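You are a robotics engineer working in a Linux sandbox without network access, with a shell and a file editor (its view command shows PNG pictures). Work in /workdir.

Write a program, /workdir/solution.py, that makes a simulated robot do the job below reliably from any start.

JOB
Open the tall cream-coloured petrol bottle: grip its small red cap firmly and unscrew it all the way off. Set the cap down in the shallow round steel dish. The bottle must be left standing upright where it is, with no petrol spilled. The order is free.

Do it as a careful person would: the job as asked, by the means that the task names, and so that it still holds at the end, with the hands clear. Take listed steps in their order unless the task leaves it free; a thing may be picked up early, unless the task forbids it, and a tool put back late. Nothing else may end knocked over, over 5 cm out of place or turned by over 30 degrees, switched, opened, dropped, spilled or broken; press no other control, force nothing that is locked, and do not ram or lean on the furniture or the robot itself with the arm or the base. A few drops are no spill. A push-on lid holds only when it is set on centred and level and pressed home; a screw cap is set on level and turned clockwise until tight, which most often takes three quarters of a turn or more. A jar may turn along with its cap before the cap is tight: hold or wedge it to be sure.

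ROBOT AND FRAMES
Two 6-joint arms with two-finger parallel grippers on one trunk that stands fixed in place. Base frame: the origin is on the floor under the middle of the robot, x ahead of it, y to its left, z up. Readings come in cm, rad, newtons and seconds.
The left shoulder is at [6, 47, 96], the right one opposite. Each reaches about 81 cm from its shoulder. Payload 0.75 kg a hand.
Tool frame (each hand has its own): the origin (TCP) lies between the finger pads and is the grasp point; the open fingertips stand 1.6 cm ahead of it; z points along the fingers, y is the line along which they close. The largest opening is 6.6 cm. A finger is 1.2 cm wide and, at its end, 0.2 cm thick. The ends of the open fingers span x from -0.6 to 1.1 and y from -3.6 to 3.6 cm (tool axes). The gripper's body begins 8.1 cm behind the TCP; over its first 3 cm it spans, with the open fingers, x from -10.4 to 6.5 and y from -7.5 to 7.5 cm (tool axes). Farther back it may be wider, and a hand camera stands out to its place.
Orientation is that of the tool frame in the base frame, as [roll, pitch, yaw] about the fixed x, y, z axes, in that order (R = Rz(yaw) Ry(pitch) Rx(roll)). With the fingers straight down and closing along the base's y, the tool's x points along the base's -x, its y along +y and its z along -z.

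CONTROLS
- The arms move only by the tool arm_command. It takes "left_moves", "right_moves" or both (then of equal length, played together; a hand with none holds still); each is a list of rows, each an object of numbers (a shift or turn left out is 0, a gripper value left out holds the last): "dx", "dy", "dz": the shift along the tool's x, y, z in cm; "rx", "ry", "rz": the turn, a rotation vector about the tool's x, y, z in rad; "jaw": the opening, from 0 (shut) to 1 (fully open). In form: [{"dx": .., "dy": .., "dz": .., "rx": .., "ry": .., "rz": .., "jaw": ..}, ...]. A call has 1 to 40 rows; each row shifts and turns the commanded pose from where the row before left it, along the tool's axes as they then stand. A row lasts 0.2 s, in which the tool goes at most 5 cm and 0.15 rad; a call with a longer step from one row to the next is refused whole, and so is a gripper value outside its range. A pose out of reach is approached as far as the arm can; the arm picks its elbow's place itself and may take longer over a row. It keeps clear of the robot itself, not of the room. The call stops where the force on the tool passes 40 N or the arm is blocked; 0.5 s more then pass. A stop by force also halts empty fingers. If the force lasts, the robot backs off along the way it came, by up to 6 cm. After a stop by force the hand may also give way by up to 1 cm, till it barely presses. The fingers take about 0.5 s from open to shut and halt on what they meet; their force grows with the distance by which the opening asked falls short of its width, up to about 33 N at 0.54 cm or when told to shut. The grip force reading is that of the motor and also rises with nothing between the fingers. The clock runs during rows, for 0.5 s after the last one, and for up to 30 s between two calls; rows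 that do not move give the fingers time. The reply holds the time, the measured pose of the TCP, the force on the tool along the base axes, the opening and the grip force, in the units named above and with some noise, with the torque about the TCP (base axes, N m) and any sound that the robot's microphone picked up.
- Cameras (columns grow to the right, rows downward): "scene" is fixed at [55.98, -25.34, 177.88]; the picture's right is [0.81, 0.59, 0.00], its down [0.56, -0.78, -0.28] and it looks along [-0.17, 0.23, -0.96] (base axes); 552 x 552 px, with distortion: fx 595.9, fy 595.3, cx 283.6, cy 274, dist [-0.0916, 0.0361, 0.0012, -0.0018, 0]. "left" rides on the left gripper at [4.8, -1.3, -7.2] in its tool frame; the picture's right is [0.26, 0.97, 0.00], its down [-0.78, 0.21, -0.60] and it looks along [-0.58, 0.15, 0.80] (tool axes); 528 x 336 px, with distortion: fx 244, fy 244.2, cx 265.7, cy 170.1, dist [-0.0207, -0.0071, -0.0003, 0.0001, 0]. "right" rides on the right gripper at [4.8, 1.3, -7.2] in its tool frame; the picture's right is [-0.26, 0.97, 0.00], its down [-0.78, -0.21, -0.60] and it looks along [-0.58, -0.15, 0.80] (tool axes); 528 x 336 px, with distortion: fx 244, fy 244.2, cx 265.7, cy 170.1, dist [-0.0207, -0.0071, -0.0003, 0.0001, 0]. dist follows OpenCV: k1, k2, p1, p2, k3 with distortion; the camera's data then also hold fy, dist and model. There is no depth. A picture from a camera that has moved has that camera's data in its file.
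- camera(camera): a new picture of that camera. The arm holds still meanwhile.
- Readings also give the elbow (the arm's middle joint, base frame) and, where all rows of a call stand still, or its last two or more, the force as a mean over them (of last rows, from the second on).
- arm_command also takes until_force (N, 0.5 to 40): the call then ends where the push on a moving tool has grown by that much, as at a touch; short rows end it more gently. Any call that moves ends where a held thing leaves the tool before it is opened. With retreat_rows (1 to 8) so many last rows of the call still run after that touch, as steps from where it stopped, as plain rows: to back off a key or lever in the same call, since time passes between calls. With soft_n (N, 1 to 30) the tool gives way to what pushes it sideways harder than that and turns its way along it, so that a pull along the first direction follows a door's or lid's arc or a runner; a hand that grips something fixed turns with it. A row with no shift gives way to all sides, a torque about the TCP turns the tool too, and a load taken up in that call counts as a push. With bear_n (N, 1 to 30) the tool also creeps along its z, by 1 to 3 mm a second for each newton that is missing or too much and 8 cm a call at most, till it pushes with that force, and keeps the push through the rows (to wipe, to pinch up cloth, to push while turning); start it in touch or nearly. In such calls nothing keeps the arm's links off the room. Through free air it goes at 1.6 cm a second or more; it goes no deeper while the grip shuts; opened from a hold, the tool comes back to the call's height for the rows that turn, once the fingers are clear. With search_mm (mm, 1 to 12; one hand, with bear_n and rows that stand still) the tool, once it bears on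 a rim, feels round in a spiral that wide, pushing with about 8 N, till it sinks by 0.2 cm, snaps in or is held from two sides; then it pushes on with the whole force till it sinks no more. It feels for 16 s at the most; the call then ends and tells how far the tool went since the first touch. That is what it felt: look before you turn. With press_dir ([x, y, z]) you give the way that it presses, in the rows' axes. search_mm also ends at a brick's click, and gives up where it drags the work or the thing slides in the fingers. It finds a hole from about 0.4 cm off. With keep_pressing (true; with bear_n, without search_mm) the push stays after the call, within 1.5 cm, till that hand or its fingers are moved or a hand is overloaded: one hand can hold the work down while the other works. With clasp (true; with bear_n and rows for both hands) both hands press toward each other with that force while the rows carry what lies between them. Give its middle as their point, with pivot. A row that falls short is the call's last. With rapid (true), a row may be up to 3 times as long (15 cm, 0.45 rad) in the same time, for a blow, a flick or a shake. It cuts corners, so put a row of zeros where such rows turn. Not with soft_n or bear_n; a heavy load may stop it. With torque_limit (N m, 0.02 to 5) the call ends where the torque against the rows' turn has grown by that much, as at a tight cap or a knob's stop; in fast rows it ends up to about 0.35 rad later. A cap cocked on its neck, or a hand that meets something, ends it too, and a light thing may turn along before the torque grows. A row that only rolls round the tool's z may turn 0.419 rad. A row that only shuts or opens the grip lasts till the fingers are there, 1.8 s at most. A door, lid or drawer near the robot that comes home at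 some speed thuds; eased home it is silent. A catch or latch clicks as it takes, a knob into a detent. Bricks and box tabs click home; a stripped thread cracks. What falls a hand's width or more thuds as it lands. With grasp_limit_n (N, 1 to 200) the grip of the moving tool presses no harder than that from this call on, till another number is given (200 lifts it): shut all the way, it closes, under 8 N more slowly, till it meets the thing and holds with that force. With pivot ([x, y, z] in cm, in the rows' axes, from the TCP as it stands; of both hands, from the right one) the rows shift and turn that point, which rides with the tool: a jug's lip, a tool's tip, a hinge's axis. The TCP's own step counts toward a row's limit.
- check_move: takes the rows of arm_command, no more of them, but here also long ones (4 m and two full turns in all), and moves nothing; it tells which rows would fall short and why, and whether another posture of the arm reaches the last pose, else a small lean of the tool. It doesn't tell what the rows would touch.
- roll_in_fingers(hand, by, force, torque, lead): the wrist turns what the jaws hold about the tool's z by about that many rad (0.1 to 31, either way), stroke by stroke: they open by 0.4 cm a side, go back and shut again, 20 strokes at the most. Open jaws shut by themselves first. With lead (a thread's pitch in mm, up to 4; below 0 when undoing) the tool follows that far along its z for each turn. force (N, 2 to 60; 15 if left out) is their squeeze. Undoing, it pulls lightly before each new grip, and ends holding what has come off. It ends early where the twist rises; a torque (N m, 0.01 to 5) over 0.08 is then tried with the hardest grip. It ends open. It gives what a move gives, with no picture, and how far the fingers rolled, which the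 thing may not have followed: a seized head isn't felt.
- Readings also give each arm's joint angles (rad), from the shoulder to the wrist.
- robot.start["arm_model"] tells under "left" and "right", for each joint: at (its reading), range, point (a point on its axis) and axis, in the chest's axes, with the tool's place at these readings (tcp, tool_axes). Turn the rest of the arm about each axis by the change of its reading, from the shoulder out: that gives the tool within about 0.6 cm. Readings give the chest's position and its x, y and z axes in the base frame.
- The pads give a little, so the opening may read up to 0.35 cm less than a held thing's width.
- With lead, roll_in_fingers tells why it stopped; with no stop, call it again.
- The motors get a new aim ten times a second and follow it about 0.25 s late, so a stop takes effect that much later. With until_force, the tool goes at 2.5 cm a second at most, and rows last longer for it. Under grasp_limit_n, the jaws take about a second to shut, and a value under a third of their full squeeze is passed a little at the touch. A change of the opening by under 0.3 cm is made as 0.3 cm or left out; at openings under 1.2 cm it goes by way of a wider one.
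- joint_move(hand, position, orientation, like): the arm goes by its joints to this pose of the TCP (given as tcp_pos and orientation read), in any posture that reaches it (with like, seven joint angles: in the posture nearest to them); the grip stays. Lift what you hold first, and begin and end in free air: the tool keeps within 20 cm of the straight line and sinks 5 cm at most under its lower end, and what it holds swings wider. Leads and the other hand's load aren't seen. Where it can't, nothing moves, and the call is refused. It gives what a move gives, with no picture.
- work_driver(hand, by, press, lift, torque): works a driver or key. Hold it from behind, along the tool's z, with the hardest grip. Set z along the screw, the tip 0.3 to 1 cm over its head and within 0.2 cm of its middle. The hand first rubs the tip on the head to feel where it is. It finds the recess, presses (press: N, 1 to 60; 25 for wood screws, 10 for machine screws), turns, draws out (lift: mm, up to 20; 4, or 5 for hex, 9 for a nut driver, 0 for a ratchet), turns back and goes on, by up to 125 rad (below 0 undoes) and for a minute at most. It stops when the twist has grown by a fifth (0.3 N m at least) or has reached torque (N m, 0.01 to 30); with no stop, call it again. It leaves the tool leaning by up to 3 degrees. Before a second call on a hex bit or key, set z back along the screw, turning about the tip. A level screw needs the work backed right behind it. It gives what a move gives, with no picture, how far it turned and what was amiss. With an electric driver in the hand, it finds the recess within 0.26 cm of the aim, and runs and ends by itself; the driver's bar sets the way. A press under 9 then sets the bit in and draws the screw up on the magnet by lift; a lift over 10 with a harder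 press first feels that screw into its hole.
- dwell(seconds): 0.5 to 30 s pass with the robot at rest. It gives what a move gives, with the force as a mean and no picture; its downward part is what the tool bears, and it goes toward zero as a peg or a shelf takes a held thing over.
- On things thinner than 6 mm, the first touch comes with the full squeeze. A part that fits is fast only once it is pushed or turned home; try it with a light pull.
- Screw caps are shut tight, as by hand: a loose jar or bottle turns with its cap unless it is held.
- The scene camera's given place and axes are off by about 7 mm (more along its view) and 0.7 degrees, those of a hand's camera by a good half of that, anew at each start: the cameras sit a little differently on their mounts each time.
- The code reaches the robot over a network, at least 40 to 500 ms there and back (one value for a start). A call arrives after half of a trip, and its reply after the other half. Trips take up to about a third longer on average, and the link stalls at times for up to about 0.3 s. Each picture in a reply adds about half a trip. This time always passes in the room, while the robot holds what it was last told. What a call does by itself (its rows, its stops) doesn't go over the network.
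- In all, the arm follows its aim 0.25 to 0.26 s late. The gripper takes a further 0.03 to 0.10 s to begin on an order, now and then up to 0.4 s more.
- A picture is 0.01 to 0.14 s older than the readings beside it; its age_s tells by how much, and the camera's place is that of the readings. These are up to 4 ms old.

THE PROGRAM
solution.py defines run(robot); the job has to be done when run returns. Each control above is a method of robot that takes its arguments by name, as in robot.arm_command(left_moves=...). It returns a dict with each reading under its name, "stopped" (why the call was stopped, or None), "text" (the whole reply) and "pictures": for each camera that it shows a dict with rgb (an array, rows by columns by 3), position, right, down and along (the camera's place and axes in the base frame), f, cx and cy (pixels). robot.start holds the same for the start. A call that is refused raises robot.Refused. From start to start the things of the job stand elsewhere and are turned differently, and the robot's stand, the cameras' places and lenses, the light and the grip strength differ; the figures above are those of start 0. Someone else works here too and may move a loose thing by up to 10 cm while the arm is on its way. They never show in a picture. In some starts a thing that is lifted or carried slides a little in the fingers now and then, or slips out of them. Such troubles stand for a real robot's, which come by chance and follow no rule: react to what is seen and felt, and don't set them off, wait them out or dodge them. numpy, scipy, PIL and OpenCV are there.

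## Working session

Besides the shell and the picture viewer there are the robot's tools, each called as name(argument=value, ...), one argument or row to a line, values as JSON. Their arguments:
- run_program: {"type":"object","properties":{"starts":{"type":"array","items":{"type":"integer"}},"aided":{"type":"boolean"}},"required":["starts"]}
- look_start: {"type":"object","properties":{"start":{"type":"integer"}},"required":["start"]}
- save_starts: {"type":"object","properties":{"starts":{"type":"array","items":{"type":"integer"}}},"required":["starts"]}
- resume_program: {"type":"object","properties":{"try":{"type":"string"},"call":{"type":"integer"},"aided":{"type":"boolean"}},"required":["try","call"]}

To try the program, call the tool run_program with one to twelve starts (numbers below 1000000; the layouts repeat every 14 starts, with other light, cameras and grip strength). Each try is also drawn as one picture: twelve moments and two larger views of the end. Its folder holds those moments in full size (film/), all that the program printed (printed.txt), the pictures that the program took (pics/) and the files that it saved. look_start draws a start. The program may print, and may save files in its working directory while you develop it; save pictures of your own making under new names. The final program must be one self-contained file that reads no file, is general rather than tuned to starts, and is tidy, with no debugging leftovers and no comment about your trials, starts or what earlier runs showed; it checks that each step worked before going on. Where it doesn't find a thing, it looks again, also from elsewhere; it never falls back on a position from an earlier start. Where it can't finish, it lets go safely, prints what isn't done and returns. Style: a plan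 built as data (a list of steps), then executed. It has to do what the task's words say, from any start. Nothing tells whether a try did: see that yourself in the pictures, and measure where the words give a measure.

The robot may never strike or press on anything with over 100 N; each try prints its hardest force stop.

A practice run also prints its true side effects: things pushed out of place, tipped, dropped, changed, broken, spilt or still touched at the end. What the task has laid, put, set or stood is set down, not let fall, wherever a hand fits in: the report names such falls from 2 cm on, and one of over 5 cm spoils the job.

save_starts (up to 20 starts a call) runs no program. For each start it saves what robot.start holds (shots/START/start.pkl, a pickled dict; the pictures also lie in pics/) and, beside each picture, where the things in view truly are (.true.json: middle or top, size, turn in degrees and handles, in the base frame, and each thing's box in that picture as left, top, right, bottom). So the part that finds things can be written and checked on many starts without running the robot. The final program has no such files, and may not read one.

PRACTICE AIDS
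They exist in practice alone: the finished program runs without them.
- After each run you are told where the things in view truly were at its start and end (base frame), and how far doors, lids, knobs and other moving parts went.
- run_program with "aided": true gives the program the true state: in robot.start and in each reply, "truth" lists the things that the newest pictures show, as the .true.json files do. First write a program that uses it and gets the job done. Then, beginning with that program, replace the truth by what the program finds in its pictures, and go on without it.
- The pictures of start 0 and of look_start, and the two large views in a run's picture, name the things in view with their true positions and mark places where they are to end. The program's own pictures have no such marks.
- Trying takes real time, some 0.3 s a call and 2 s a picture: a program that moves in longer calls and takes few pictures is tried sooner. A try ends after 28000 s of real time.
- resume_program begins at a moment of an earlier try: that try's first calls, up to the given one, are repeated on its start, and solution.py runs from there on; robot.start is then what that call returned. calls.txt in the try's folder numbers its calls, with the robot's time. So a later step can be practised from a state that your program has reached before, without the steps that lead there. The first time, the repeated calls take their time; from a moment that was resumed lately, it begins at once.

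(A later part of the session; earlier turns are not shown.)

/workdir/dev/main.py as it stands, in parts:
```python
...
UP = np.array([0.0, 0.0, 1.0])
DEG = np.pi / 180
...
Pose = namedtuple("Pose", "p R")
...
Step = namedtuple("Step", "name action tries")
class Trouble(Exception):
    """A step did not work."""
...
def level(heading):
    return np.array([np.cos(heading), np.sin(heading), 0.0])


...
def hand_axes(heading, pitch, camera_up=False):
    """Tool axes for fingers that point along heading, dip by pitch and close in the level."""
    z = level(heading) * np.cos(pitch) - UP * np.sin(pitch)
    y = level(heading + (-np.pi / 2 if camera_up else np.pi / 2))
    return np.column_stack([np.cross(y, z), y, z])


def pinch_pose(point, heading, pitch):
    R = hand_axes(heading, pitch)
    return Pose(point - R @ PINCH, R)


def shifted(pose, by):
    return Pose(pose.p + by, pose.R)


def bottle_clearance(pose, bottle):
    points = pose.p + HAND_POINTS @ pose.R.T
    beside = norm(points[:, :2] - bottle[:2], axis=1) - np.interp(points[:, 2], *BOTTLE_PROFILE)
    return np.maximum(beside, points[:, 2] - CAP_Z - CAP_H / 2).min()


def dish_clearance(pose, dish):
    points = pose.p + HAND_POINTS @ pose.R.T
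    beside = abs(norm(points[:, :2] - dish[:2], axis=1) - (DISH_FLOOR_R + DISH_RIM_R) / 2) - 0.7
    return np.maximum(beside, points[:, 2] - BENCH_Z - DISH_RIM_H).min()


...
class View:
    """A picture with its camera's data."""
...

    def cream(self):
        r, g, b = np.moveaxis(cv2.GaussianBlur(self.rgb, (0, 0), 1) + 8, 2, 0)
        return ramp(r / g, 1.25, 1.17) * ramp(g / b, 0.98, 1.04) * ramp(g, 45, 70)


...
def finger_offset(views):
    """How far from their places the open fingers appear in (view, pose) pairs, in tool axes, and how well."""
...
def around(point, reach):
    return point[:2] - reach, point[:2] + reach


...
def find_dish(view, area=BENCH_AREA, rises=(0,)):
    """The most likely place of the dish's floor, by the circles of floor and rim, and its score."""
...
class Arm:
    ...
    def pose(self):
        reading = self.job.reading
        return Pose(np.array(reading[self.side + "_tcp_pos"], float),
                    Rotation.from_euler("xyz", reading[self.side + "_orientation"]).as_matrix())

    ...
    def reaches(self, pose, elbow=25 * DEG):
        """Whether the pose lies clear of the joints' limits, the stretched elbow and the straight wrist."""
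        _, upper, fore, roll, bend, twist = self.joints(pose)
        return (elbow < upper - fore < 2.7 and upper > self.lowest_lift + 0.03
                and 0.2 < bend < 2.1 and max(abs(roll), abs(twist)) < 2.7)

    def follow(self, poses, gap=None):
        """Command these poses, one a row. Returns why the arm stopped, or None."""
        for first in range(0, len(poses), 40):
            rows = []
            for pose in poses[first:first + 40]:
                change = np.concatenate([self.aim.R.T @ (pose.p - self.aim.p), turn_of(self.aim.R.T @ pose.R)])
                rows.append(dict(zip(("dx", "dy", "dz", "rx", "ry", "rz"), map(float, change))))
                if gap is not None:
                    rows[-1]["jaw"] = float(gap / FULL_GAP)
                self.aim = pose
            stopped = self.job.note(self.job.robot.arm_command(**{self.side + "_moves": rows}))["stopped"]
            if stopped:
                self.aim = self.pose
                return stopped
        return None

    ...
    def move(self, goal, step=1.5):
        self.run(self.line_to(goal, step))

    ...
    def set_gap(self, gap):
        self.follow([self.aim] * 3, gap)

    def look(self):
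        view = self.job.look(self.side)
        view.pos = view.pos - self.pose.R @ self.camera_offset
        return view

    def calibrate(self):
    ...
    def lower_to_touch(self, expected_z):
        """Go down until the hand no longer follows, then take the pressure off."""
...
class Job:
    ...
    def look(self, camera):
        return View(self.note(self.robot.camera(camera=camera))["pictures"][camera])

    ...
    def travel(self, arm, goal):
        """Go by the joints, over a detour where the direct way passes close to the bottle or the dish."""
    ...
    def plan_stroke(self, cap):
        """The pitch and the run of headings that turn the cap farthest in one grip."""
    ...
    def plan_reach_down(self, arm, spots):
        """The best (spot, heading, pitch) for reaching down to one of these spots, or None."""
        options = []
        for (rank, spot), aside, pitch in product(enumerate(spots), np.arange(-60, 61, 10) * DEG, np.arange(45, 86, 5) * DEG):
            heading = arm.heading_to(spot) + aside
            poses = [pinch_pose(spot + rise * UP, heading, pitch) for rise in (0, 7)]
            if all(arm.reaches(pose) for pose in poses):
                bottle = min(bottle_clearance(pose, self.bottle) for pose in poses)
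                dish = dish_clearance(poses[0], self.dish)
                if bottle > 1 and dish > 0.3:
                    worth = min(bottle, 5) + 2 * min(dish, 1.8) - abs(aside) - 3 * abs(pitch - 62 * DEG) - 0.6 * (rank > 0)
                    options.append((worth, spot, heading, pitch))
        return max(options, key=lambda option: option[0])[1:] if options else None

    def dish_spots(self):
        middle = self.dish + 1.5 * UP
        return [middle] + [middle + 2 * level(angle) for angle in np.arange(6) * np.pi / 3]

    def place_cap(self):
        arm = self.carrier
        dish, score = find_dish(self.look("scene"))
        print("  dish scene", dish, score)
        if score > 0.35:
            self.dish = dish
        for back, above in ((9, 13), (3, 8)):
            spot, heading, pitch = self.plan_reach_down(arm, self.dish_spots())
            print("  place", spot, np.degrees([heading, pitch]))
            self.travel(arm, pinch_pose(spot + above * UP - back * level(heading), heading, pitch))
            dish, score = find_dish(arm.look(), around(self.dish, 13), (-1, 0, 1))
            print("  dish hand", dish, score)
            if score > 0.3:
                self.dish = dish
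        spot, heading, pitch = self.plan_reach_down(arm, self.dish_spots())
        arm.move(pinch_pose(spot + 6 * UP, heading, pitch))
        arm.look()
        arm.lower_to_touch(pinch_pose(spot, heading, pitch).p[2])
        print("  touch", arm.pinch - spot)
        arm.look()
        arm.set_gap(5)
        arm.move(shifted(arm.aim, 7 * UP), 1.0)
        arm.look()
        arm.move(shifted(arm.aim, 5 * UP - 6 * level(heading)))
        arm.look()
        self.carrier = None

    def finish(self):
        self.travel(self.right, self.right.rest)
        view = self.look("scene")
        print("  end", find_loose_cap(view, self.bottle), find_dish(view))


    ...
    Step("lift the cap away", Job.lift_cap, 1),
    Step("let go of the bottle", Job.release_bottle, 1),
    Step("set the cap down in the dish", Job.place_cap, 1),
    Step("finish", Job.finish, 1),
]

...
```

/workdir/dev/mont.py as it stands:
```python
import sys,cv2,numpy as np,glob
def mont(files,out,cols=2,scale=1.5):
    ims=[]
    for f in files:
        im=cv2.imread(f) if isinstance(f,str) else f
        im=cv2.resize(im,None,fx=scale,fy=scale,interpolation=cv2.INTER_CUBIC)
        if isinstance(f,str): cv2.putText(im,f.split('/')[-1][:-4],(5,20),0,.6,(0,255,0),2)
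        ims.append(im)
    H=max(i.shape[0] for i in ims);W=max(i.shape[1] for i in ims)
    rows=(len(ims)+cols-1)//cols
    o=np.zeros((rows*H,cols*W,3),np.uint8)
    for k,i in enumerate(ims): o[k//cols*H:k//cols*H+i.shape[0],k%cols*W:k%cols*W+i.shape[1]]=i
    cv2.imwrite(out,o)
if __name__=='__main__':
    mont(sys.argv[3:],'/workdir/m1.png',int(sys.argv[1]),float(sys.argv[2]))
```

```bash
cd /workdir && cat runs/007_start0/printed.txt | head -130; ls runs/007_start0/pics
```

```text
clear the view
      #1 t=3.7 l n=15 p=[30.17, 47.36, 115.75] F=11 gap=6.6 
      #2 pic left {'pet': ([53.7, 0.6, 90.4], 119.0, 0), 'lid': ([53.7, 0.6, 102.3], 119.0, 0), 'scr': ([51.8, -16.5, 80.1], -106.0, 0)}
      #3 t=7.7 r n=13 p=[30.13, -47.28, 115.72] F=6 gap=6.6 
      #4 pic right 
find the bottle and the dish
      #5 pic scene 
scene [ 54.2   1.4 102.3] 0.6018808484077454 [ 52.5  -15.75  78.3 ] 0.7152862548828125
hold the bottle
      #6 t=14.7 l n=25 p=[53.95, 14.74, 105.27] F=18 gap=6.6 
      #7 pic left 
  cap left (array([ 54.37,   0.7 , 103.3 ]), array([-3.97, -0.48, 13.61]), array([1.28, 0.83, 6.15]))
      #8 t=17.5 l n=8 p=[54.04, 9.88, 101.15] F=21 gap=6.6 
      #9 pic left 
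  cap left (array([ 54.3 ,   1.18, 103.21]), array([ 0.78, -0.28,  8.9 ]), array([1.2 , 0.91, 6.78]))
      #10 t=19.8 l n=5 p=[54.01, 6.3, 101.1] F=20 gap=6.6 
      #11 pic left 
  cap left (array([ 54.21,   1.12, 103.07]), array([ 1.22, -0.22,  5.4 ]), array([1.2 , 0.87, 6.85]))
      #12 t=22.1 l n=4 p=[54.05, 3.75, 100.61] F=21 gap=6.6 
      #13 pic left 
  cap left (array([ 54.2 ,   1.11, 103.  ]), array([ 1.99, -0.14,  2.95]), array([1.2 , 0.84, 6.7 ]))
      #14 t=24.5 l n=4 p=[54.01, 1.27, 100.19] F=24 gap=6.6 
      #15 t=25.6 l n=2 p=[54.29, 1.12, 100.16] F=25 gap=6.6 
      #16 pic left 
  cap left (array([ 54.14,   1.18, 102.92]), array([2.74, 0.16, 0.34]), array([1.19, 0.74, 6.43]))
      #17 t=27.9 l n=3 p=[54.17, 1.16, 99.36] F=7 gap=6.6 
      #18 t=29.0 l n=2 p=[54.15, 1.18, 98.93] F=8 gap=6.6 
      #19 t=30.5 l n=3 p=[54.22, 1.23, 98.96] F=5 gap=4.76 
  hold gap 4.76
unscrew the cap
      #20 t=35.3 r n=20 p=[48.33, -4.92, 108.71] F=10 gap=6.6 
      #21 pic right {'lid': ([53.7, 0.6, 102.4], 119.0, 0)}
  cap right (array([ 54.13,   1.2 , 101.66]), array([ 0.9 ,  0.22, 10.95]), array([1.2 , 0.81, 6.73]))
  stroke [35.   11.04 79.04] 68.11407899918704
      #22 t=39.0 r n=12 p=[53.31, -2.88, 104.93] F=23 gap=6.6 
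      #23 pic right 
  cap right (array([ 53.34,   1.4 , 101.48]), array([0.42, 0.78, 5.43]), array([1.19, 0.8 , 7.1 ]))
      #24 t=41.9 r n=7 p=[53.23, 1.18, 101.92] F=24 gap=6.6 
      #25 t=43.0 r n=2 p=[53.49, 1.49, 101.99] F=26 gap=6.6 
      #26 pic right 
  cap right (array([ 53.3 ,   1.22, 101.78]), array([ 0.35,  0.13, -0.13]), array([1.21, 0.96, 6.59]))
      #27 t=47.5 r n=16 p=[53.38, 1.15, 102.27] F=26 gap=6.6 
      #28 pic right {'lid': ([53.7, 0.7, 102.4], 119.0, 0)}
  cap right (array([ 53.97,   0.83, 102.66]), array([-0.62, -0.42,  0.19]), array([1.2 , 1.  , 6.82]))
      #29 t=50.0 r n=4 p=[53.75, 1.04, 103.13] F=27 gap=6.6 
      #30 pic right 
  cap right (array([ 53.96,   0.84, 102.66]), array([ 0.29, -0.24,  0.4 ]), array([1.2 , 0.98, 8.11]))
      #31 t=51.8 r n=2 p=[54.15, 0.81, 103.09] F=15 gap=6.6 
      #32 pic right 
  cap right (array([ 53.93,   0.85, 102.62]), array([0.5 , 0.08, 0.1 ]), array([1.19, 0.98, 8.17]))
      #33 t=54.1 r n=3 p=[54.07, 0.88, 103.1] F=24 gap=3.12 
      #34 t=59.8 r n=25 p=[53.19, 1.33, 102.24] F=21 gap=3.12 
      #35 t=61.7 r n=6 p=[53.21, 1.27, 102.23] F=33 gap=3.12 
      #36 pic right {'pet': ([53.6, 0.5, 90.4], 119.0, 0), 'lid': ([53.5, 0.5, 102.4], -174.0, 0)}
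  turned 68.0 bare 0.2899999999999999 0.44 rise [-0.12 -0.02  0.01] 3.12
      #37 t=63.6 r n=4 p=[53.37, 1.47, 102.2] F=24 gap=3.09 
      #38 t=65.5 r n=3 p=[53.36, 1.43, 102.21] F=2 gap=5.59 
      #39 pic right {'pet': ([53.6, 0.6, 90.4], 119.0, 0), 'lid': ([53.6, 0.6, 102.4], -175.0, 0)}
  cap right (array([ 53.23,   1.17, 101.81]), array([ 0.49,  0.07, -0.01]), array([1.29, 0.98, 6.18]))
      #40 t=70.1 r n=16 p=[54.11, 0.61, 103.14] F=26 gap=5.59 
      #41 pic right 
  cap right (array([ 53.86,   0.79, 102.7 ]), array([0.49, 0.22, 0.09]), array([1.27, 0.96, 8.04]))
      #42 t=72.1 r n=2 p=[53.93, 0.86, 103.08] F=27 gap=5.59 
      #43 pic right 
  cap right (array([ 53.9 ,   0.76, 102.7 ]), array([ 0.33, -0.1 ,  0.18]), array([1.26, 0.98, 8.06]))
      #44 t=74.4 r n=3 p=[53.96, 0.82, 103.12] F=26 gap=3.12 
      #45 t=80.1 r n=25 p=[53.12, 1.12, 102.25] F=23 gap=3.12 
      #46 t=82.1 r n=6 p=[53.22, 1.17, 102.25] F=32 gap=3.12 
      #47 pic right {'lid': ([53.5, 0.5, 102.5], -109.0, 0)}
  turned 136.0 bare 0.35496563615827614 0.48 rise [-0.03 -0.07 -0.  ] 3.12
      #48 t=83.9 r n=4 p=[53.29, 1.34, 102.24] F=22 gap=3.12 
      #49 t=85.9 r n=3 p=[53.24, 1.37, 102.35] F=8 gap=5.62 
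      #50 pic right {'lid': ([53.6, 0.6, 102.5], -109.0, 0)}
  cap right (array([ 53.26,   1.15, 101.89]), array([ 0.5 , -0.07,  0.08]), array([1.36, 0.97, 7.9 ]))
      #51 t=90.4 r n=16 p=[53.96, 0.6, 103.13] F=26 gap=5.62 
      #52 pic right 
  cap right (array([ 53.87,   0.76, 102.77]), array([0.33, 0.17, 0.17]), array([1.34, 0.98, 7.92]))
      #53 t=92.7 r n=3 p=[53.82, 0.76, 103.23] F=25 gap=3.15 
      #54 t=98.4 r n=25 p=[53.14, 1.17, 102.33] F=25 gap=3.15 
      #55 t=100.3 r n=6 p=[53.21, 1.15, 102.31] F=32 gap=3.12 
      #56 pic right {'lid': ([53.6, 0.5, 102.6], -43.0, 0)}
  turned 204.00000000000003 bare 0.427373749005833 0.56 rise [-0.07 -0.07 -0.03] 3.12
      #57 t=102.2 r n=4 p=[53.28, 1.3, 102.31] F=21 gap=3.12 
      #58 t=104.6 r n=3 p=[53.27, 1.26, 102.49] F=21 gap=5.62 
      #59 pic right {'lid': ([53.6, 0.6, 102.6], -41.0, 0)}
  cap right (array([ 53.26,   1.14, 101.97]), array([ 0.5 , -0.02,  0.2 ]), array([1.44, 0.97, 7.89]))
      #60 t=109.1 r n=16 p=[54.01, 0.52, 103.28] F=12 gap=5.62 
      #61 pic right 
  cap right (array([ 53.86,   0.76, 102.87]), array([0.4 , 0.26, 0.16]), array([1.4 , 0.96, 7.94]))
      #62 t=111.0 r n=2 p=[53.94, 0.71, 103.25] F=27 gap=5.62 
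      #63 pic right 
  cap right (array([ 53.87,   0.74, 102.88]), array([0.34, 0.05, 0.16]), array([1.41, 0.98, 7.72]))
      #64 t=113.3 r n=3 p=[53.9, 0.78, 103.28] F=12 gap=3.17 
      #65 t=119.0 r n=25 p=[53.07, 1.06, 102.4] F=23 gap=3.17 
      #66 t=121.0 r n=6 p=[53.18, 1.08, 102.42] F=33 gap=3.17 
      #67 pic right {'pet': ([53.5, 0.5, 90.4], 119.0, 0), 'lid': ([53.5, 0.5, 102.7], 25.0, 0)}
  turned 272.0 bare 0.49772412308728275 0.64 rise [-0.1  -0.13  0.01] 3.17
      #68 t=122.8 r n=4 p=[53.22, 1.2, 102.4] F=25 gap=3.17 
      #69 t=124.8 r n=3 p=[53.22, 1.18, 102.4] F=1 gap=5.56 
      #70 pic right {'pet': ([53.6, 0.6, 90.4], 119.0, 0), 'lid': ([53.6, 0.6, 102.6], 25.0, 0)}
  cap right (array([ 53.25,   1.15, 102.02]), array([ 0.32, -0.04,  0.2 ]), array([1.51, 0.98, 6.58]))
      #71 t=129.3 r n=16 p=[53.97, 0.41, 103.38] F=26 gap=5.56 
      #72 pic right 
  cap right (array([ 53.87,   0.75, 102.93]), array([0.39, 0.35, 0.24]), array([1.48, 0.94, 7.99]))
      #73 t=131.4 r n=2 p=[54.02, 0.74, 103.41] F=28 gap=5.56 
      #74 pic right 
  cap right (array([ 53.85,   0.75, 102.95]), array([0.47, 0.05, 0.13]), array([1.48, 0.96, 8.02]))
      #75 t=133.7 r n=3 p=[53.97, 0.78, 103.41] F=25 gap=3.09 
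      #76 t=139.4 r n=25 p=[53.11, 1.14, 102.6] F=25 gap=3.07 
      #77 t=141.3 r n=6 p=[53.2, 1.07, 104.11] F=27 gap=3.07 
      #78 pic right {'lid': ([53.5, 0.4, 104.3], 91.0, 2)}
  turned 340.0 bare 0.5700951282433638 2.08 rise [-0.06 -0.15  1.64] 3.07
lift the cap away
      #79 t=143.6 r n=6 p=[53.46, 1.32, 103.99] F=31 gap=3.07 
      #80 t=146.3 r n=10 p=[52.21, -6.58, 105.77] F=20 gap=3.07 
let go of the bottle
      #81 t=147.4 l n=2 p=[54.15, 1.19, 99.05] F=15 gap=4.68 
      #82 t=149.8 l n=3 p=[54.15, 1.18, 99.04] F=6 gap=6.58 
      #83 t=151.5 l n=5 p=[54.11, 1.9, 98.44] F=23 gap=6.58 
      #84 t=154.1 l n=9 p=[54.26, 13.0, 102.95] F=22 gap=6.58 
      #85 t=159.8 l n=25 p=[30.16, 47.08, 115.69] F=14 gap=6.58 
set the cap down in the dish
      #86 pic scene {'lid': ([52.7, -7.4, 105.9], 90.0, 7)}
  dish scene [ 52.5  -16.25  78.3 ] 0.2648352086544037
  place [ 52.5  -15.75  79.8 ] [ 3.9 80. ]
      #87 t=165.3 r n=21 p=[44.27, -16.56, 91.98] F=18 gap=3.07 
      #88 pic right {'lid': ([43.5, -16.6, 91.8], 23.0, 46)}
  dish hand [ 63.  -18.5  78.3] 0.31181594729423523
  place [ 63.  -18.5  79.8] [26.57 70.  ]
      #89 t=168.2 r n=8 p=[60.6, -19.74, 88.23] F=21 gap=3.07 
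000_left.json
000_left.png
000_right.json
000_right.png
000_scene.json
000_scene.png
002_left.json
002_left.png
005_right.json
005_right.png
006_scene.json
006_scene.png
009_left.json
009_left.png
011_left.json
011_left.png
014_left.json
014_left.png
016_left.json
016_left.png
020_left.json
020_left.png
026_right.json
026_right.png
028_right.json
028_right.png
032_right.json
032_right.png
035_right.json
035_right.png
037_right.json
037_right.png
039_right.json
039_right.png
045_right.json
045_right.png
049_right.json
049_right.png
051_right.json
051_right.png
054_right.json
054_right.png
059_right.json
059_right.png
063_right.json
063_right.png
065_right.json
065_right.png
071_right.json
071_right.png
075_right.json
075_right.png
077_right.json
077_right.png
080_right.json
080_right.png
085_right.json
085_right.png
088_right.json
088_right.png
091_right.json
091_right.png
093_right.json
093_right.png
098_right.json
098_right.png
108_scene.json
108_scene.png
110_right.json
110_right.png
112_right.json
112_right.png
115_right.json
115_right.png
129_right.json
129_right.png
133_right.json
133_right.png
135_right.json
135_right.png
137_scene.json
137_scene.png
```

View /workdir/runs/007_start0/film.png

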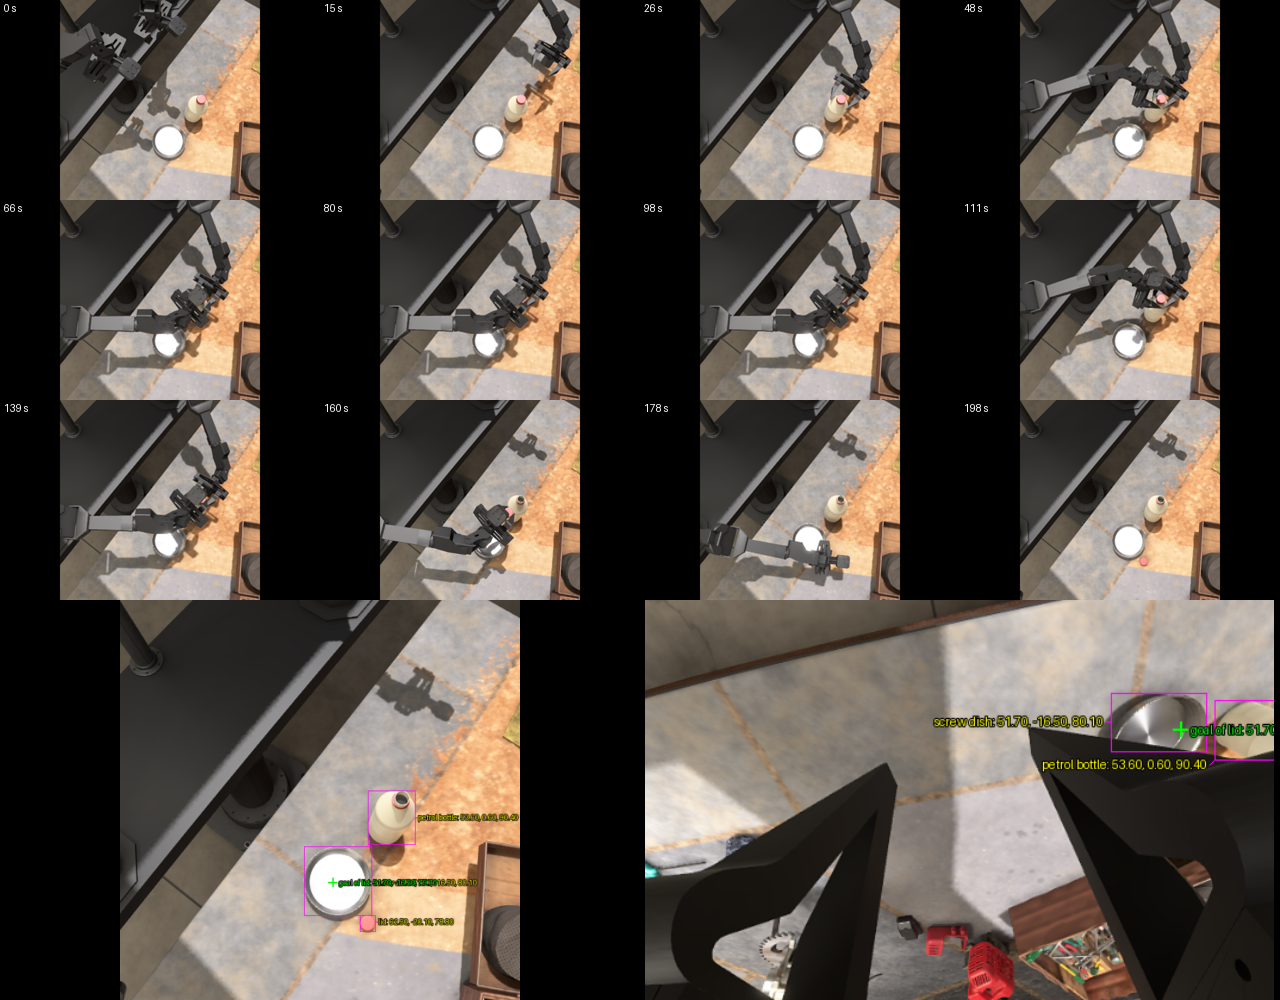

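```bash
cd /workdir && P=runs/007_start0/pics; python3 dev/mont.py 3 1 $P/098_right.png $P/110_right.png $P/112_right.png $P/115_right.png $P/129_right.png $P/133_right.png $P/135_right.png $P/093_right.png $P/085_right.png
```

```text
(no output)
```

View /workdir/m1.png

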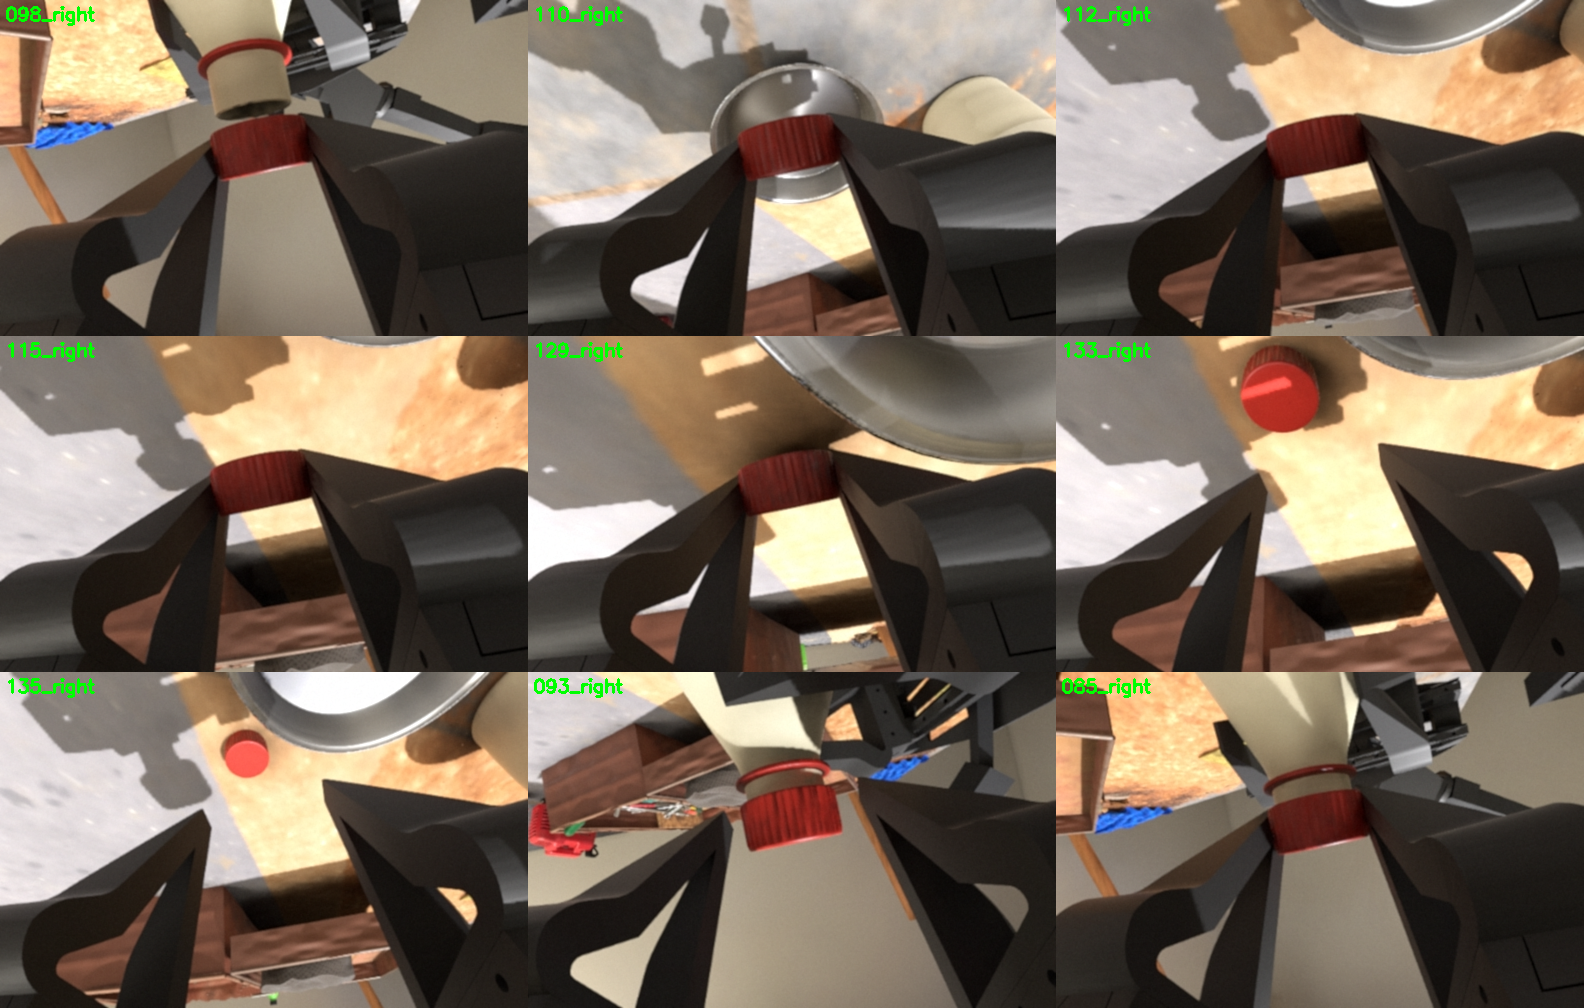

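```bash
cd /workdir/dev && cat > t9.py <<'E'
from main import *
import pickle
np.set_printoptions(precision=2,suppress=True,linewidth=200)
log=pickle.load(open('../runs/007_start0/log.pkl','rb'))
def pose_of(r,s): return Pose(np.array(r[s+'_tcp_pos']),Rotation.from_euler('xyz',r[s+'_orientation']).as_matrix())
def hide(view,pose,gap):
    rows,cols=np.indices(view.light.shape)
    rays=np.dstack([cols,rows,np.ones_like(rows)])@np.linalg.inv(view.K).T@view.R.T@pose.R
    cam=pose.R.T@(view.pos-pose.p)
    _,y,z=np.moveaxis(cam+rays*(1.5-cam[0])/np.minimum(rays[...,:1],-1e-3),2,0)
    return z<np.maximum(-2.8,2.0-1.7*np.maximum(abs(y)-gap/2-0.3,0))
ims=[]
r=log[4][2];off,_=finger_offset([(View(r['pictures']['right']),pose_of(r,'right'))]);print(off)
for n in (88,90,108,110,4,78):
    r=log[n][2];v=View(r['pictures']['right']);p=pose_of(r,'right');v.pos=v.pos-p.R@off
    m=hide(v,p,r['right_finger_gap']);im=v.rgb.copy();im[m]=im[m]*.6+[0,90,0];ims.append(im)
    v.light[m]=np.nan
    print(n,find_dish(v,around(np.array([52.,-16]),13),(-1,0,1)),find_dish(v,around(np.array([52.,-16]),3),(-1,0,1)))
cv2.imwrite('../m1.png',np.vstack([np.hstack(ims[:3]),np.hstack(ims[3:])])[...,::-1].clip(0,255).astype(np.uint8))
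E
python3 t9.py
```

```text
Traceback (most recent call last):
  File "/workdir/dev/t9.py", line 13, in <module>
    r=log[4][2];off,_=finger_offset([(View(r['pictures']['right']),pose_of(r,'right'))]);print(off)
                                                                   ~~~~~~~^^^^^^^^^^^
  File "/workdir/dev/t9.py", line 5, in pose_of
    def pose_of(r,s): return Pose(np.array(r[s+'_tcp_pos']),Rotation.from_euler('xyz',r[s+'_orientation']).as_matrix())
                                           ~^^^^^^^^^^^^^^
KeyError: 'right_tcp_pos'
```

View /workdir/m1.png

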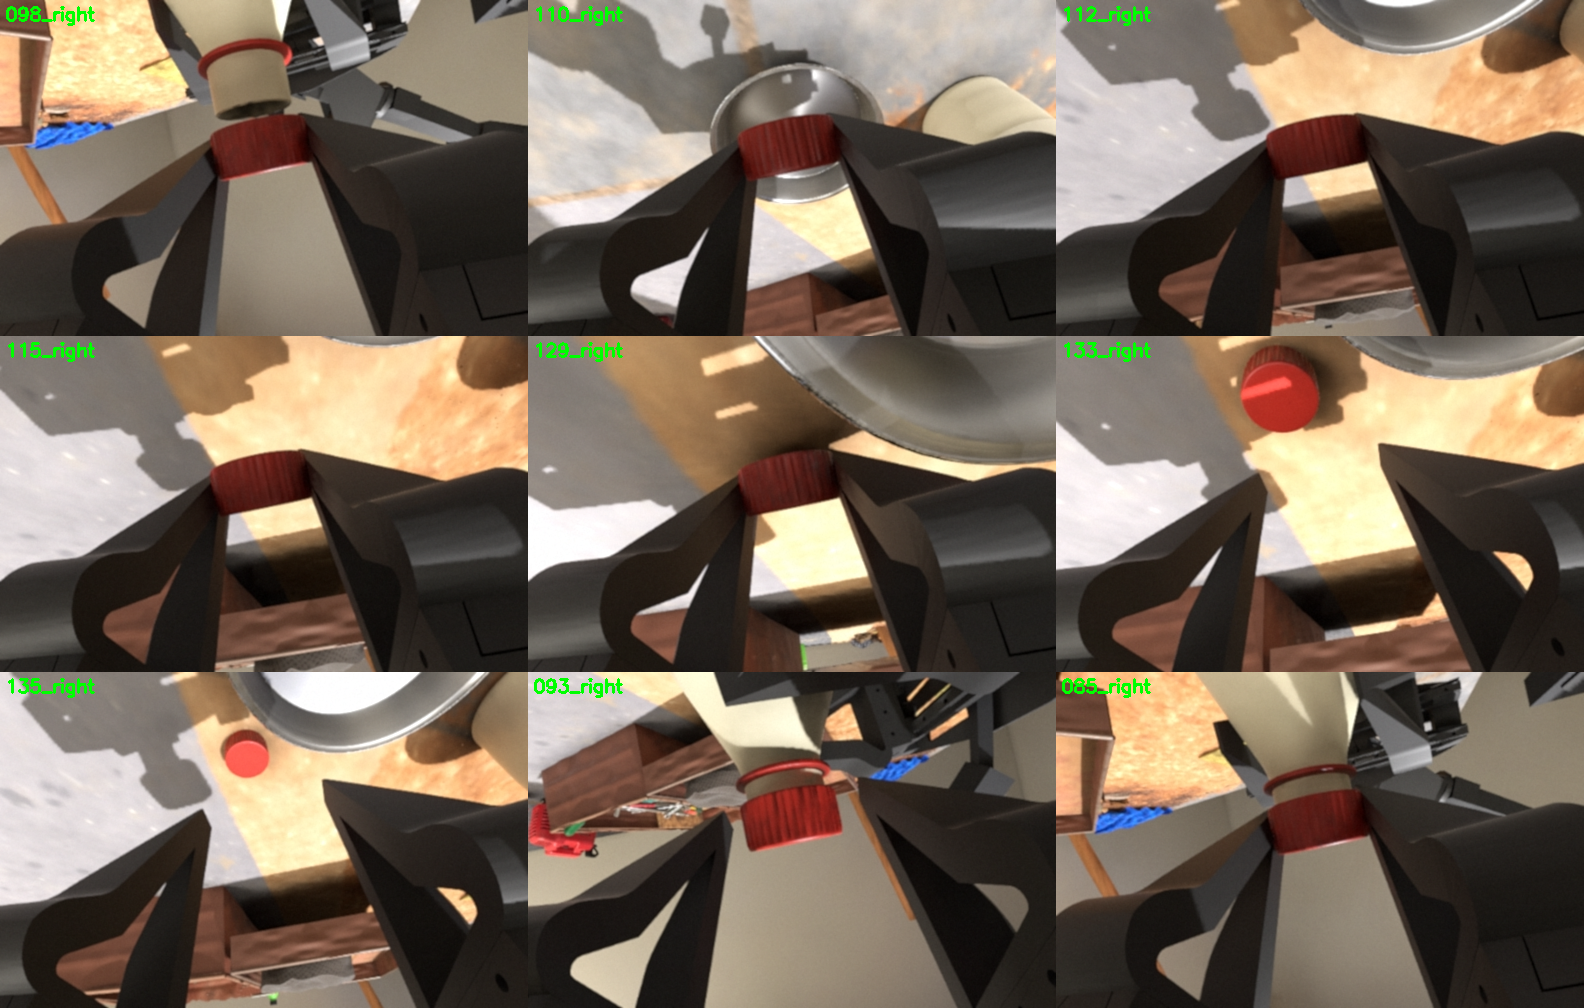

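```bash
cd /workdir/dev && cat > lg.py <<'E'
from main import *
import pickle,glob
np.set_printoptions(precision=2,suppress=True,linewidth=200)
def pose_of(r,s): return Pose(np.array(r[s+'_tcp_pos']),Rotation.from_euler('xyz',r[s+'_orientation']).as_matrix())
def load(run):
    log=pickle.load(open(glob.glob(f'/workdir/runs/{run}*/log.pkl')[0],'rb'))
    last=log[0][2];out=[]
    for name,kw,r in log:
        if 'left_tcp_pos' in r: last=r
        out.append((name,kw,{**last,**r}))
    return out
def save(ims,cols=3,name='/workdir/m1.png'):
    ims=[np.asarray(i,np.float32) for i in ims]
    H=max(i.shape[0] for i in ims);W=max(i.shape[1] for i in ims)
    ims=[np.pad(i,((0,H-i.shape[0]),(0,W-i.shape[1]),(0,0))) for i in ims]
    while len(ims)%cols: ims.append(ims[0]*0)
    cv2.imwrite(name,np.vstack([np.hstack(ims[i:i+cols]) for i in range(0,len(ims),cols)])[...,::-1].clip(0,255).astype(np.uint8))
E
cat > t9.py <<'E'
from lg import *
log=load('007')
def hide(view,pose,gap):
    rows,cols=np.indices(view.light.shape)
    rays=np.dstack([cols,rows,np.ones_like(rows)])@np.linalg.inv(view.K).T@view.R.T@pose.R
    cam=pose.R.T@(view.pos-pose.p)
    _,y,z=np.moveaxis(cam+rays*(1.5-cam[0])/np.minimum(rays[...,:1],-1e-3),2,0)
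    return z<np.maximum(-2.8,2.0-1.7*np.maximum(abs(y)-gap/2-0.3,0))
ims=[]
r=log[4][2];off,_=finger_offset([(View(r['pictures']['right']),pose_of(r,'right'))]);print(off)
for n in (88,90,108,110,4,78):
    r=log[n][2];v=View(r['pictures']['right']);p=pose_of(r,'right');print(p.R.T@(v.pos-p.p));v.pos=v.pos-p.R@off
    m=hide(v,p,r['right_finger_gap']);im=v.rgb.copy();im[m]=im[m]*.6+[0,90,0];ims.append(im)
    v.light[m]=np.nan
    print(n,find_dish(v,around(np.array([52.,-16]),13),(-1,0,1)),find_dish(v,around(np.array([52.,-16]),3),(-1,0,1)))
save(ims)
E
python3 t9.py
```

```text
[-0.17  0.06  0.21]
[ 4.79  1.36 -7.19]
88 (array([ 52.25, -17.  ,  78.3 ]), 0.23548774421215057) (array([ 52.25, -17.  ,  78.3 ]), 0.23548774421215057)
[ 4.83  1.36 -7.18]
90 (array([ 54.5, -15. ,  78.3]), 0.13976259529590607) (array([ 54.5, -15. ,  78.3]), 0.13976259529590607)
[ 4.78  1.35 -7.2 ]
108 (array([ 54.75, -12.5 ,  78.3 ]), 0.1036616712808609) (array([ 54.75, -13.  ,  78.3 ]), 0.09572556614875793)
[ 4.8   1.36 -7.2 ]
110 (array([ 52.5, -16. ,  78.3]), 0.23625867068767548) (array([ 52.5, -16. ,  78.3]), 0.23625867068767548)
[ 4.8   1.36 -7.2 ]
4 (array([ 51.  , -22.25,  78.3 ]), 0.15414802730083466) (array([ 52.5, -18.5,  78.3]), 0.11920803785324097)
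[ 4.8   1.37 -7.18]
78 (array([ 31. , -37. ,  78.3]), 0.0) (array([ 41. , -27. ,  78.3]), 0.0)
```

View /workdir/m1.png

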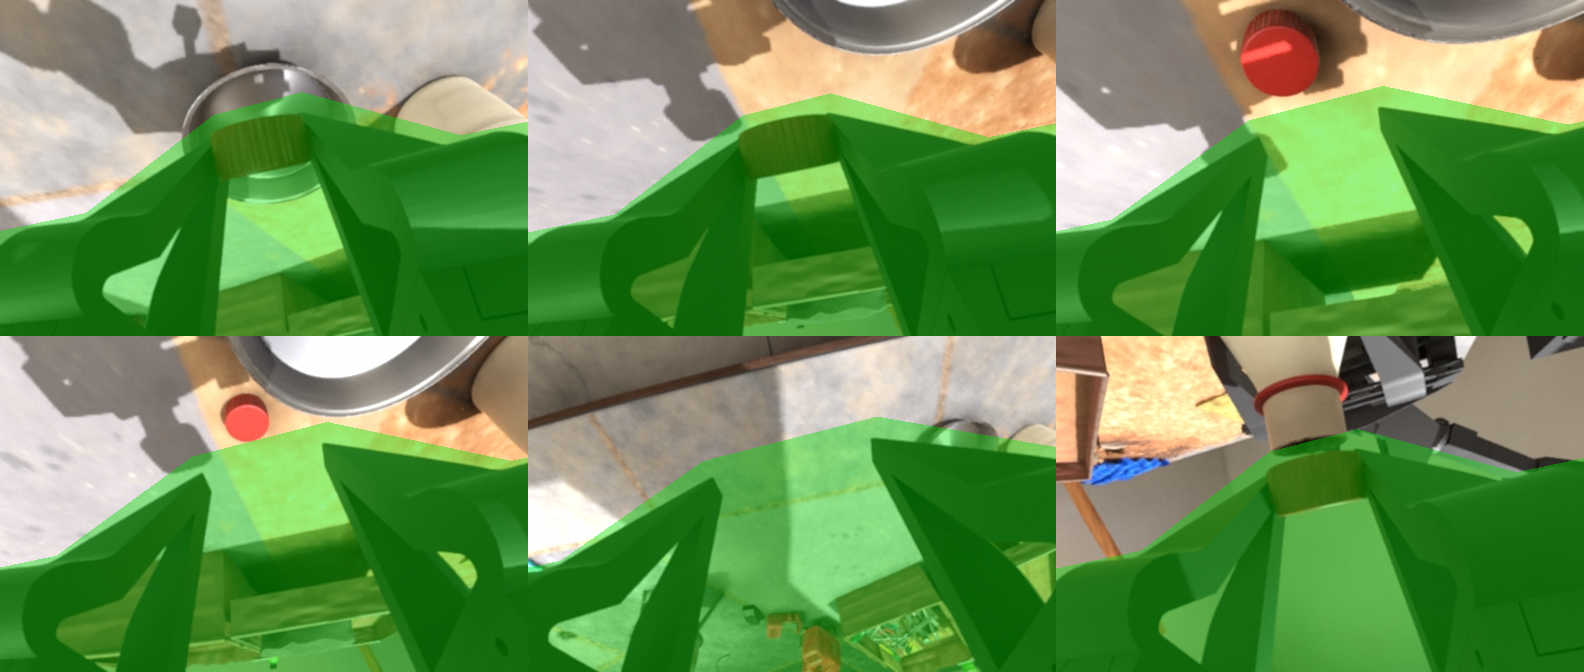

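```bash
cd /workdir/dev && python3 - <<'E'
s=open('main.py').read()
s=s.replace('''    def cream(self):''','''    def blank_fingers(self, pose, gap):
        """Take the part of a hand's picture that the fingers and their load cover out of the brightness image."""
        rows, columns = np.indices(self.light.shape)
        rays = np.dstack([columns, rows, np.ones_like(rows)]) @ np.linalg.inv(self.K).T @ self.R.T @ pose.R
        camera = pose.R.T @ (self.pos - pose.p)
        _, y, z = np.moveaxis(camera + rays * (1.5 - camera[0]) / np.minimum(rays[..., :1], -1e-3), 2, 0)
        self.light[z < np.maximum(1.5 - 1.7 * np.maximum(abs(y) - gap / 2 - 0.3, 0), -2.9)] = np.nan

    def cream(self):''')
s=s.replace('''        view.pos = view.pos - self.pose.R @ self.camera_offset
''','''        view.pos = view.pos - self.pose.R @ self.camera_offset
        view.blank_fingers(self.pose, self.gap)
''')
a=s.index('    def place_cap(self):');b=s.index('    def finish(self):')
s=s[:a]+'''    def place_cap(self):
        arm = self.carrier
        for attempt in range(3):
            spot, heading, pitch = self.plan_reach_down(arm, self.dish_spots())
            print("  place", spot, np.degrees([heading, pitch]))
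            self.travel(arm, pinch_pose(spot + 13 * UP, heading, pitch))
            dish, score = find_dish(arm.look(), around(self.dish, 12), (-1, 0, 1))
            print("  dish hand", dish, score)
            if score > 0.22 and norm(dish - self.dish) < 3.5:
                self.dish = dish
                break
            self.travel(arm, arm.rest)
            self.dish, score = find_dish(self.look("scene"))
            print("  dish scene", self.dish, score)
        spot, heading, pitch = self.plan_reach_down(arm, self.dish_spots())
        self.travel(arm, pinch_pose(spot + 6 * UP, heading, pitch))
        print("  dish low", find_dish(arm.look(), around(self.dish, 12), (-1, 0, 1)))
        arm.lower_to_touch(pinch_pose(spot, heading, pitch).p[2])
        print("  touch", arm.pinch - spot)
        arm.look()
        arm.set_gap(5.5)
        arm.look()
        arm.move(shifted(arm.aim, 7 * UP), 1.0)
        arm.look()
        arm.move(shifted(arm.aim, 6 * UP))
        arm.look()
        self.carrier = None

'''+s[b:]
s=s.replace('''    Step("let go of the bottle", Job.release_bottle, 1),
    Step("set the cap down in the dish", Job.place_cap, 1),
''','''    Step("set the cap down in the dish", Job.place_cap, 1),
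    Step("let go of the bottle", Job.release_bottle, 1),
''')
s=s.replace("2 * min(dish, 1.8) - abs(aside) - 3 * abs(pitch - 62 * DEG)","2 * min(dish, 1.2) - abs(aside) - 3 * abs(pitch - 62 * DEG)")
open('main.py','w').write(s)
E
cat > t10.py <<'E'
from lg import *
import json
class R: pass
s=pickle.load(open(f'../shots/0/start.pkl','rb'));r=R();r.start=s;j=Job(r)
d=np.array([50,-16,78.3])
for pitch in range(45,90,5):
    print(pitch,[dish_clearance(pinch_pose(d+1.5*UP+f*level(0),0,pitch*DEG),d).round(1) for f in(-2,0,2,3)])
for i in range(14):
    t={x['name']:x for x in json.load(open(f'../shots/{i}/pics/000_scene.true.json'))['things']}
    j.bottle=np.array(t['lid']['centre']);j.dish=np.array([*t['screw dish']['centre'][:2],78.3]);j.hold_heading=-np.pi/2
    st=j.plan_stroke(j.bottle);sp,h,pi=j.plan_reach_down(j.right,j.dish_spots())
    print(i,round(norm((j.bottle-j.right.shoulder)[:2]),1),np.degrees(st),sp-j.dish,np.degrees([h,pi]),bottle_clearance(pinch_pose(sp,h,pi),j.bottle).round(1),dish_clearance(pinch_pose(sp,h,pi),j.dish).round(1),j.right.reaches(pinch_pose(sp+13*UP,h,pi)))
E
python3 t10.py
```

```text
45 [np.float64(-0.6), np.float64(-0.5), np.float64(-0.6), np.float64(-0.7)]
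50 [np.float64(-0.6), np.float64(-0.0), np.float64(-0.6), np.float64(-0.6)]
55 [np.float64(-0.4), np.float64(0.5), np.float64(-0.5), np.float64(-0.4)]
60 [np.float64(-0.3), np.float64(0.8), np.float64(-0.1), np.float64(-0.3)]
65 [np.float64(-0.2), np.float64(0.7), np.float64(0.4), np.float64(-0.4)]
70 [np.float64(0.1), np.float64(1.1), np.float64(0.3), np.float64(-0.5)]
75 [np.float64(0.3), np.float64(1.3), np.float64(0.2), np.float64(-0.5)]
80 [np.float64(0.4), np.float64(1.4), np.float64(0.2), np.float64(-0.6)]
85 [np.float64(0.6), np.float64(1.4), np.float64(0.1), np.float64(-0.6)]
0 67.4 [35.   10.94 78.94] [0.  0.  1.5] [ 3.66 70.  ] 5.3 1.1 True
1 58.3 [35.  15.1 83.1] [0.  0.  1.5] [32.23 70.  ] 7.8 1.1 True
2 74.9 [20.   50.38 82.38] [0.  0.  1.5] [45.19 70.  ] 15.5 1.1 False
3 61.8 [35.   21.08 89.08] [0.  0.  1.5] [-4.32 70.  ] 5.3 1.1 True
4 63.2 [35.   26.43 94.43] [0.  0.  1.5] [44.25 70.  ] 7.2 1.1 True
5 71.9 [25.   27.89 83.89] [0.  0.  1.5] [42.32 70.  ] 11.6 1.1 True
6 69.8 [25.   21.92 89.92] [0.  0.  1.5] [24.88 70.  ] 27.8 1.1 True
7 71.2 [25.   22.76 82.76] [0.  0.  1.5] [26.67 70.  ] 20.6 1.1 True
8 63.1 [35.   10.23 78.23] [0.  0.  1.5] [20.69 70.  ] 14.0 1.1 True
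9 70.2 [ 25.    34.26 102.26] [0.  0.  1.5] [41.57 70.  ] 20.9 1.1 True
10 72.2 [25.   25.53 77.53] [0.  0.  1.5] [31.92 70.  ] 12.8 1.1 True
11 73.5 [20.   34.06 82.06] [0.  0.  1.5] [49.71 70.  ] 12.4 1.1 True
12 73.1 [25.   36.09 76.09] [0.  0.  1.5] [47.03 70.  ] 6.6 1.1 True
13 66.5 [35.  18.7 86.7] [0.  0.  1.5] [38.53 70.  ] 8.3 1.1 True
```

```bash
cd /workdir/dev && python3 - <<'E'
s=open('main.py').read()
s=s.replace('''            self.travel(arm, pinch_pose(spot + 13 * UP, heading, pitch))
''','''            self.travel(arm, arm.viewpoint(spot, heading, pitch, [4.4, 0, 12]))
''')
s=s.replace('''    def follow(self, poses, gap=None):''','''    def viewpoint(self, target, heading, pitch, place):
        """A pose, as steep as the arm reaches up to this pitch, that has the target at this place in the tool frame."""
        for dip in np.arange(pitch, 0, -5 * DEG):
            R = hand_axes(heading, dip)
            if self.reaches(Pose(target - R @ place, R)):
                return Pose(target - R @ place, R)
        raise Trouble(f"the {self.side} arm cannot get a view of the place")

    def follow(self, poses, gap=None):''')
open('main.py','w').write(s)
E
cat main.py rec.py > ../solution.py
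```

```text
(no output)
```

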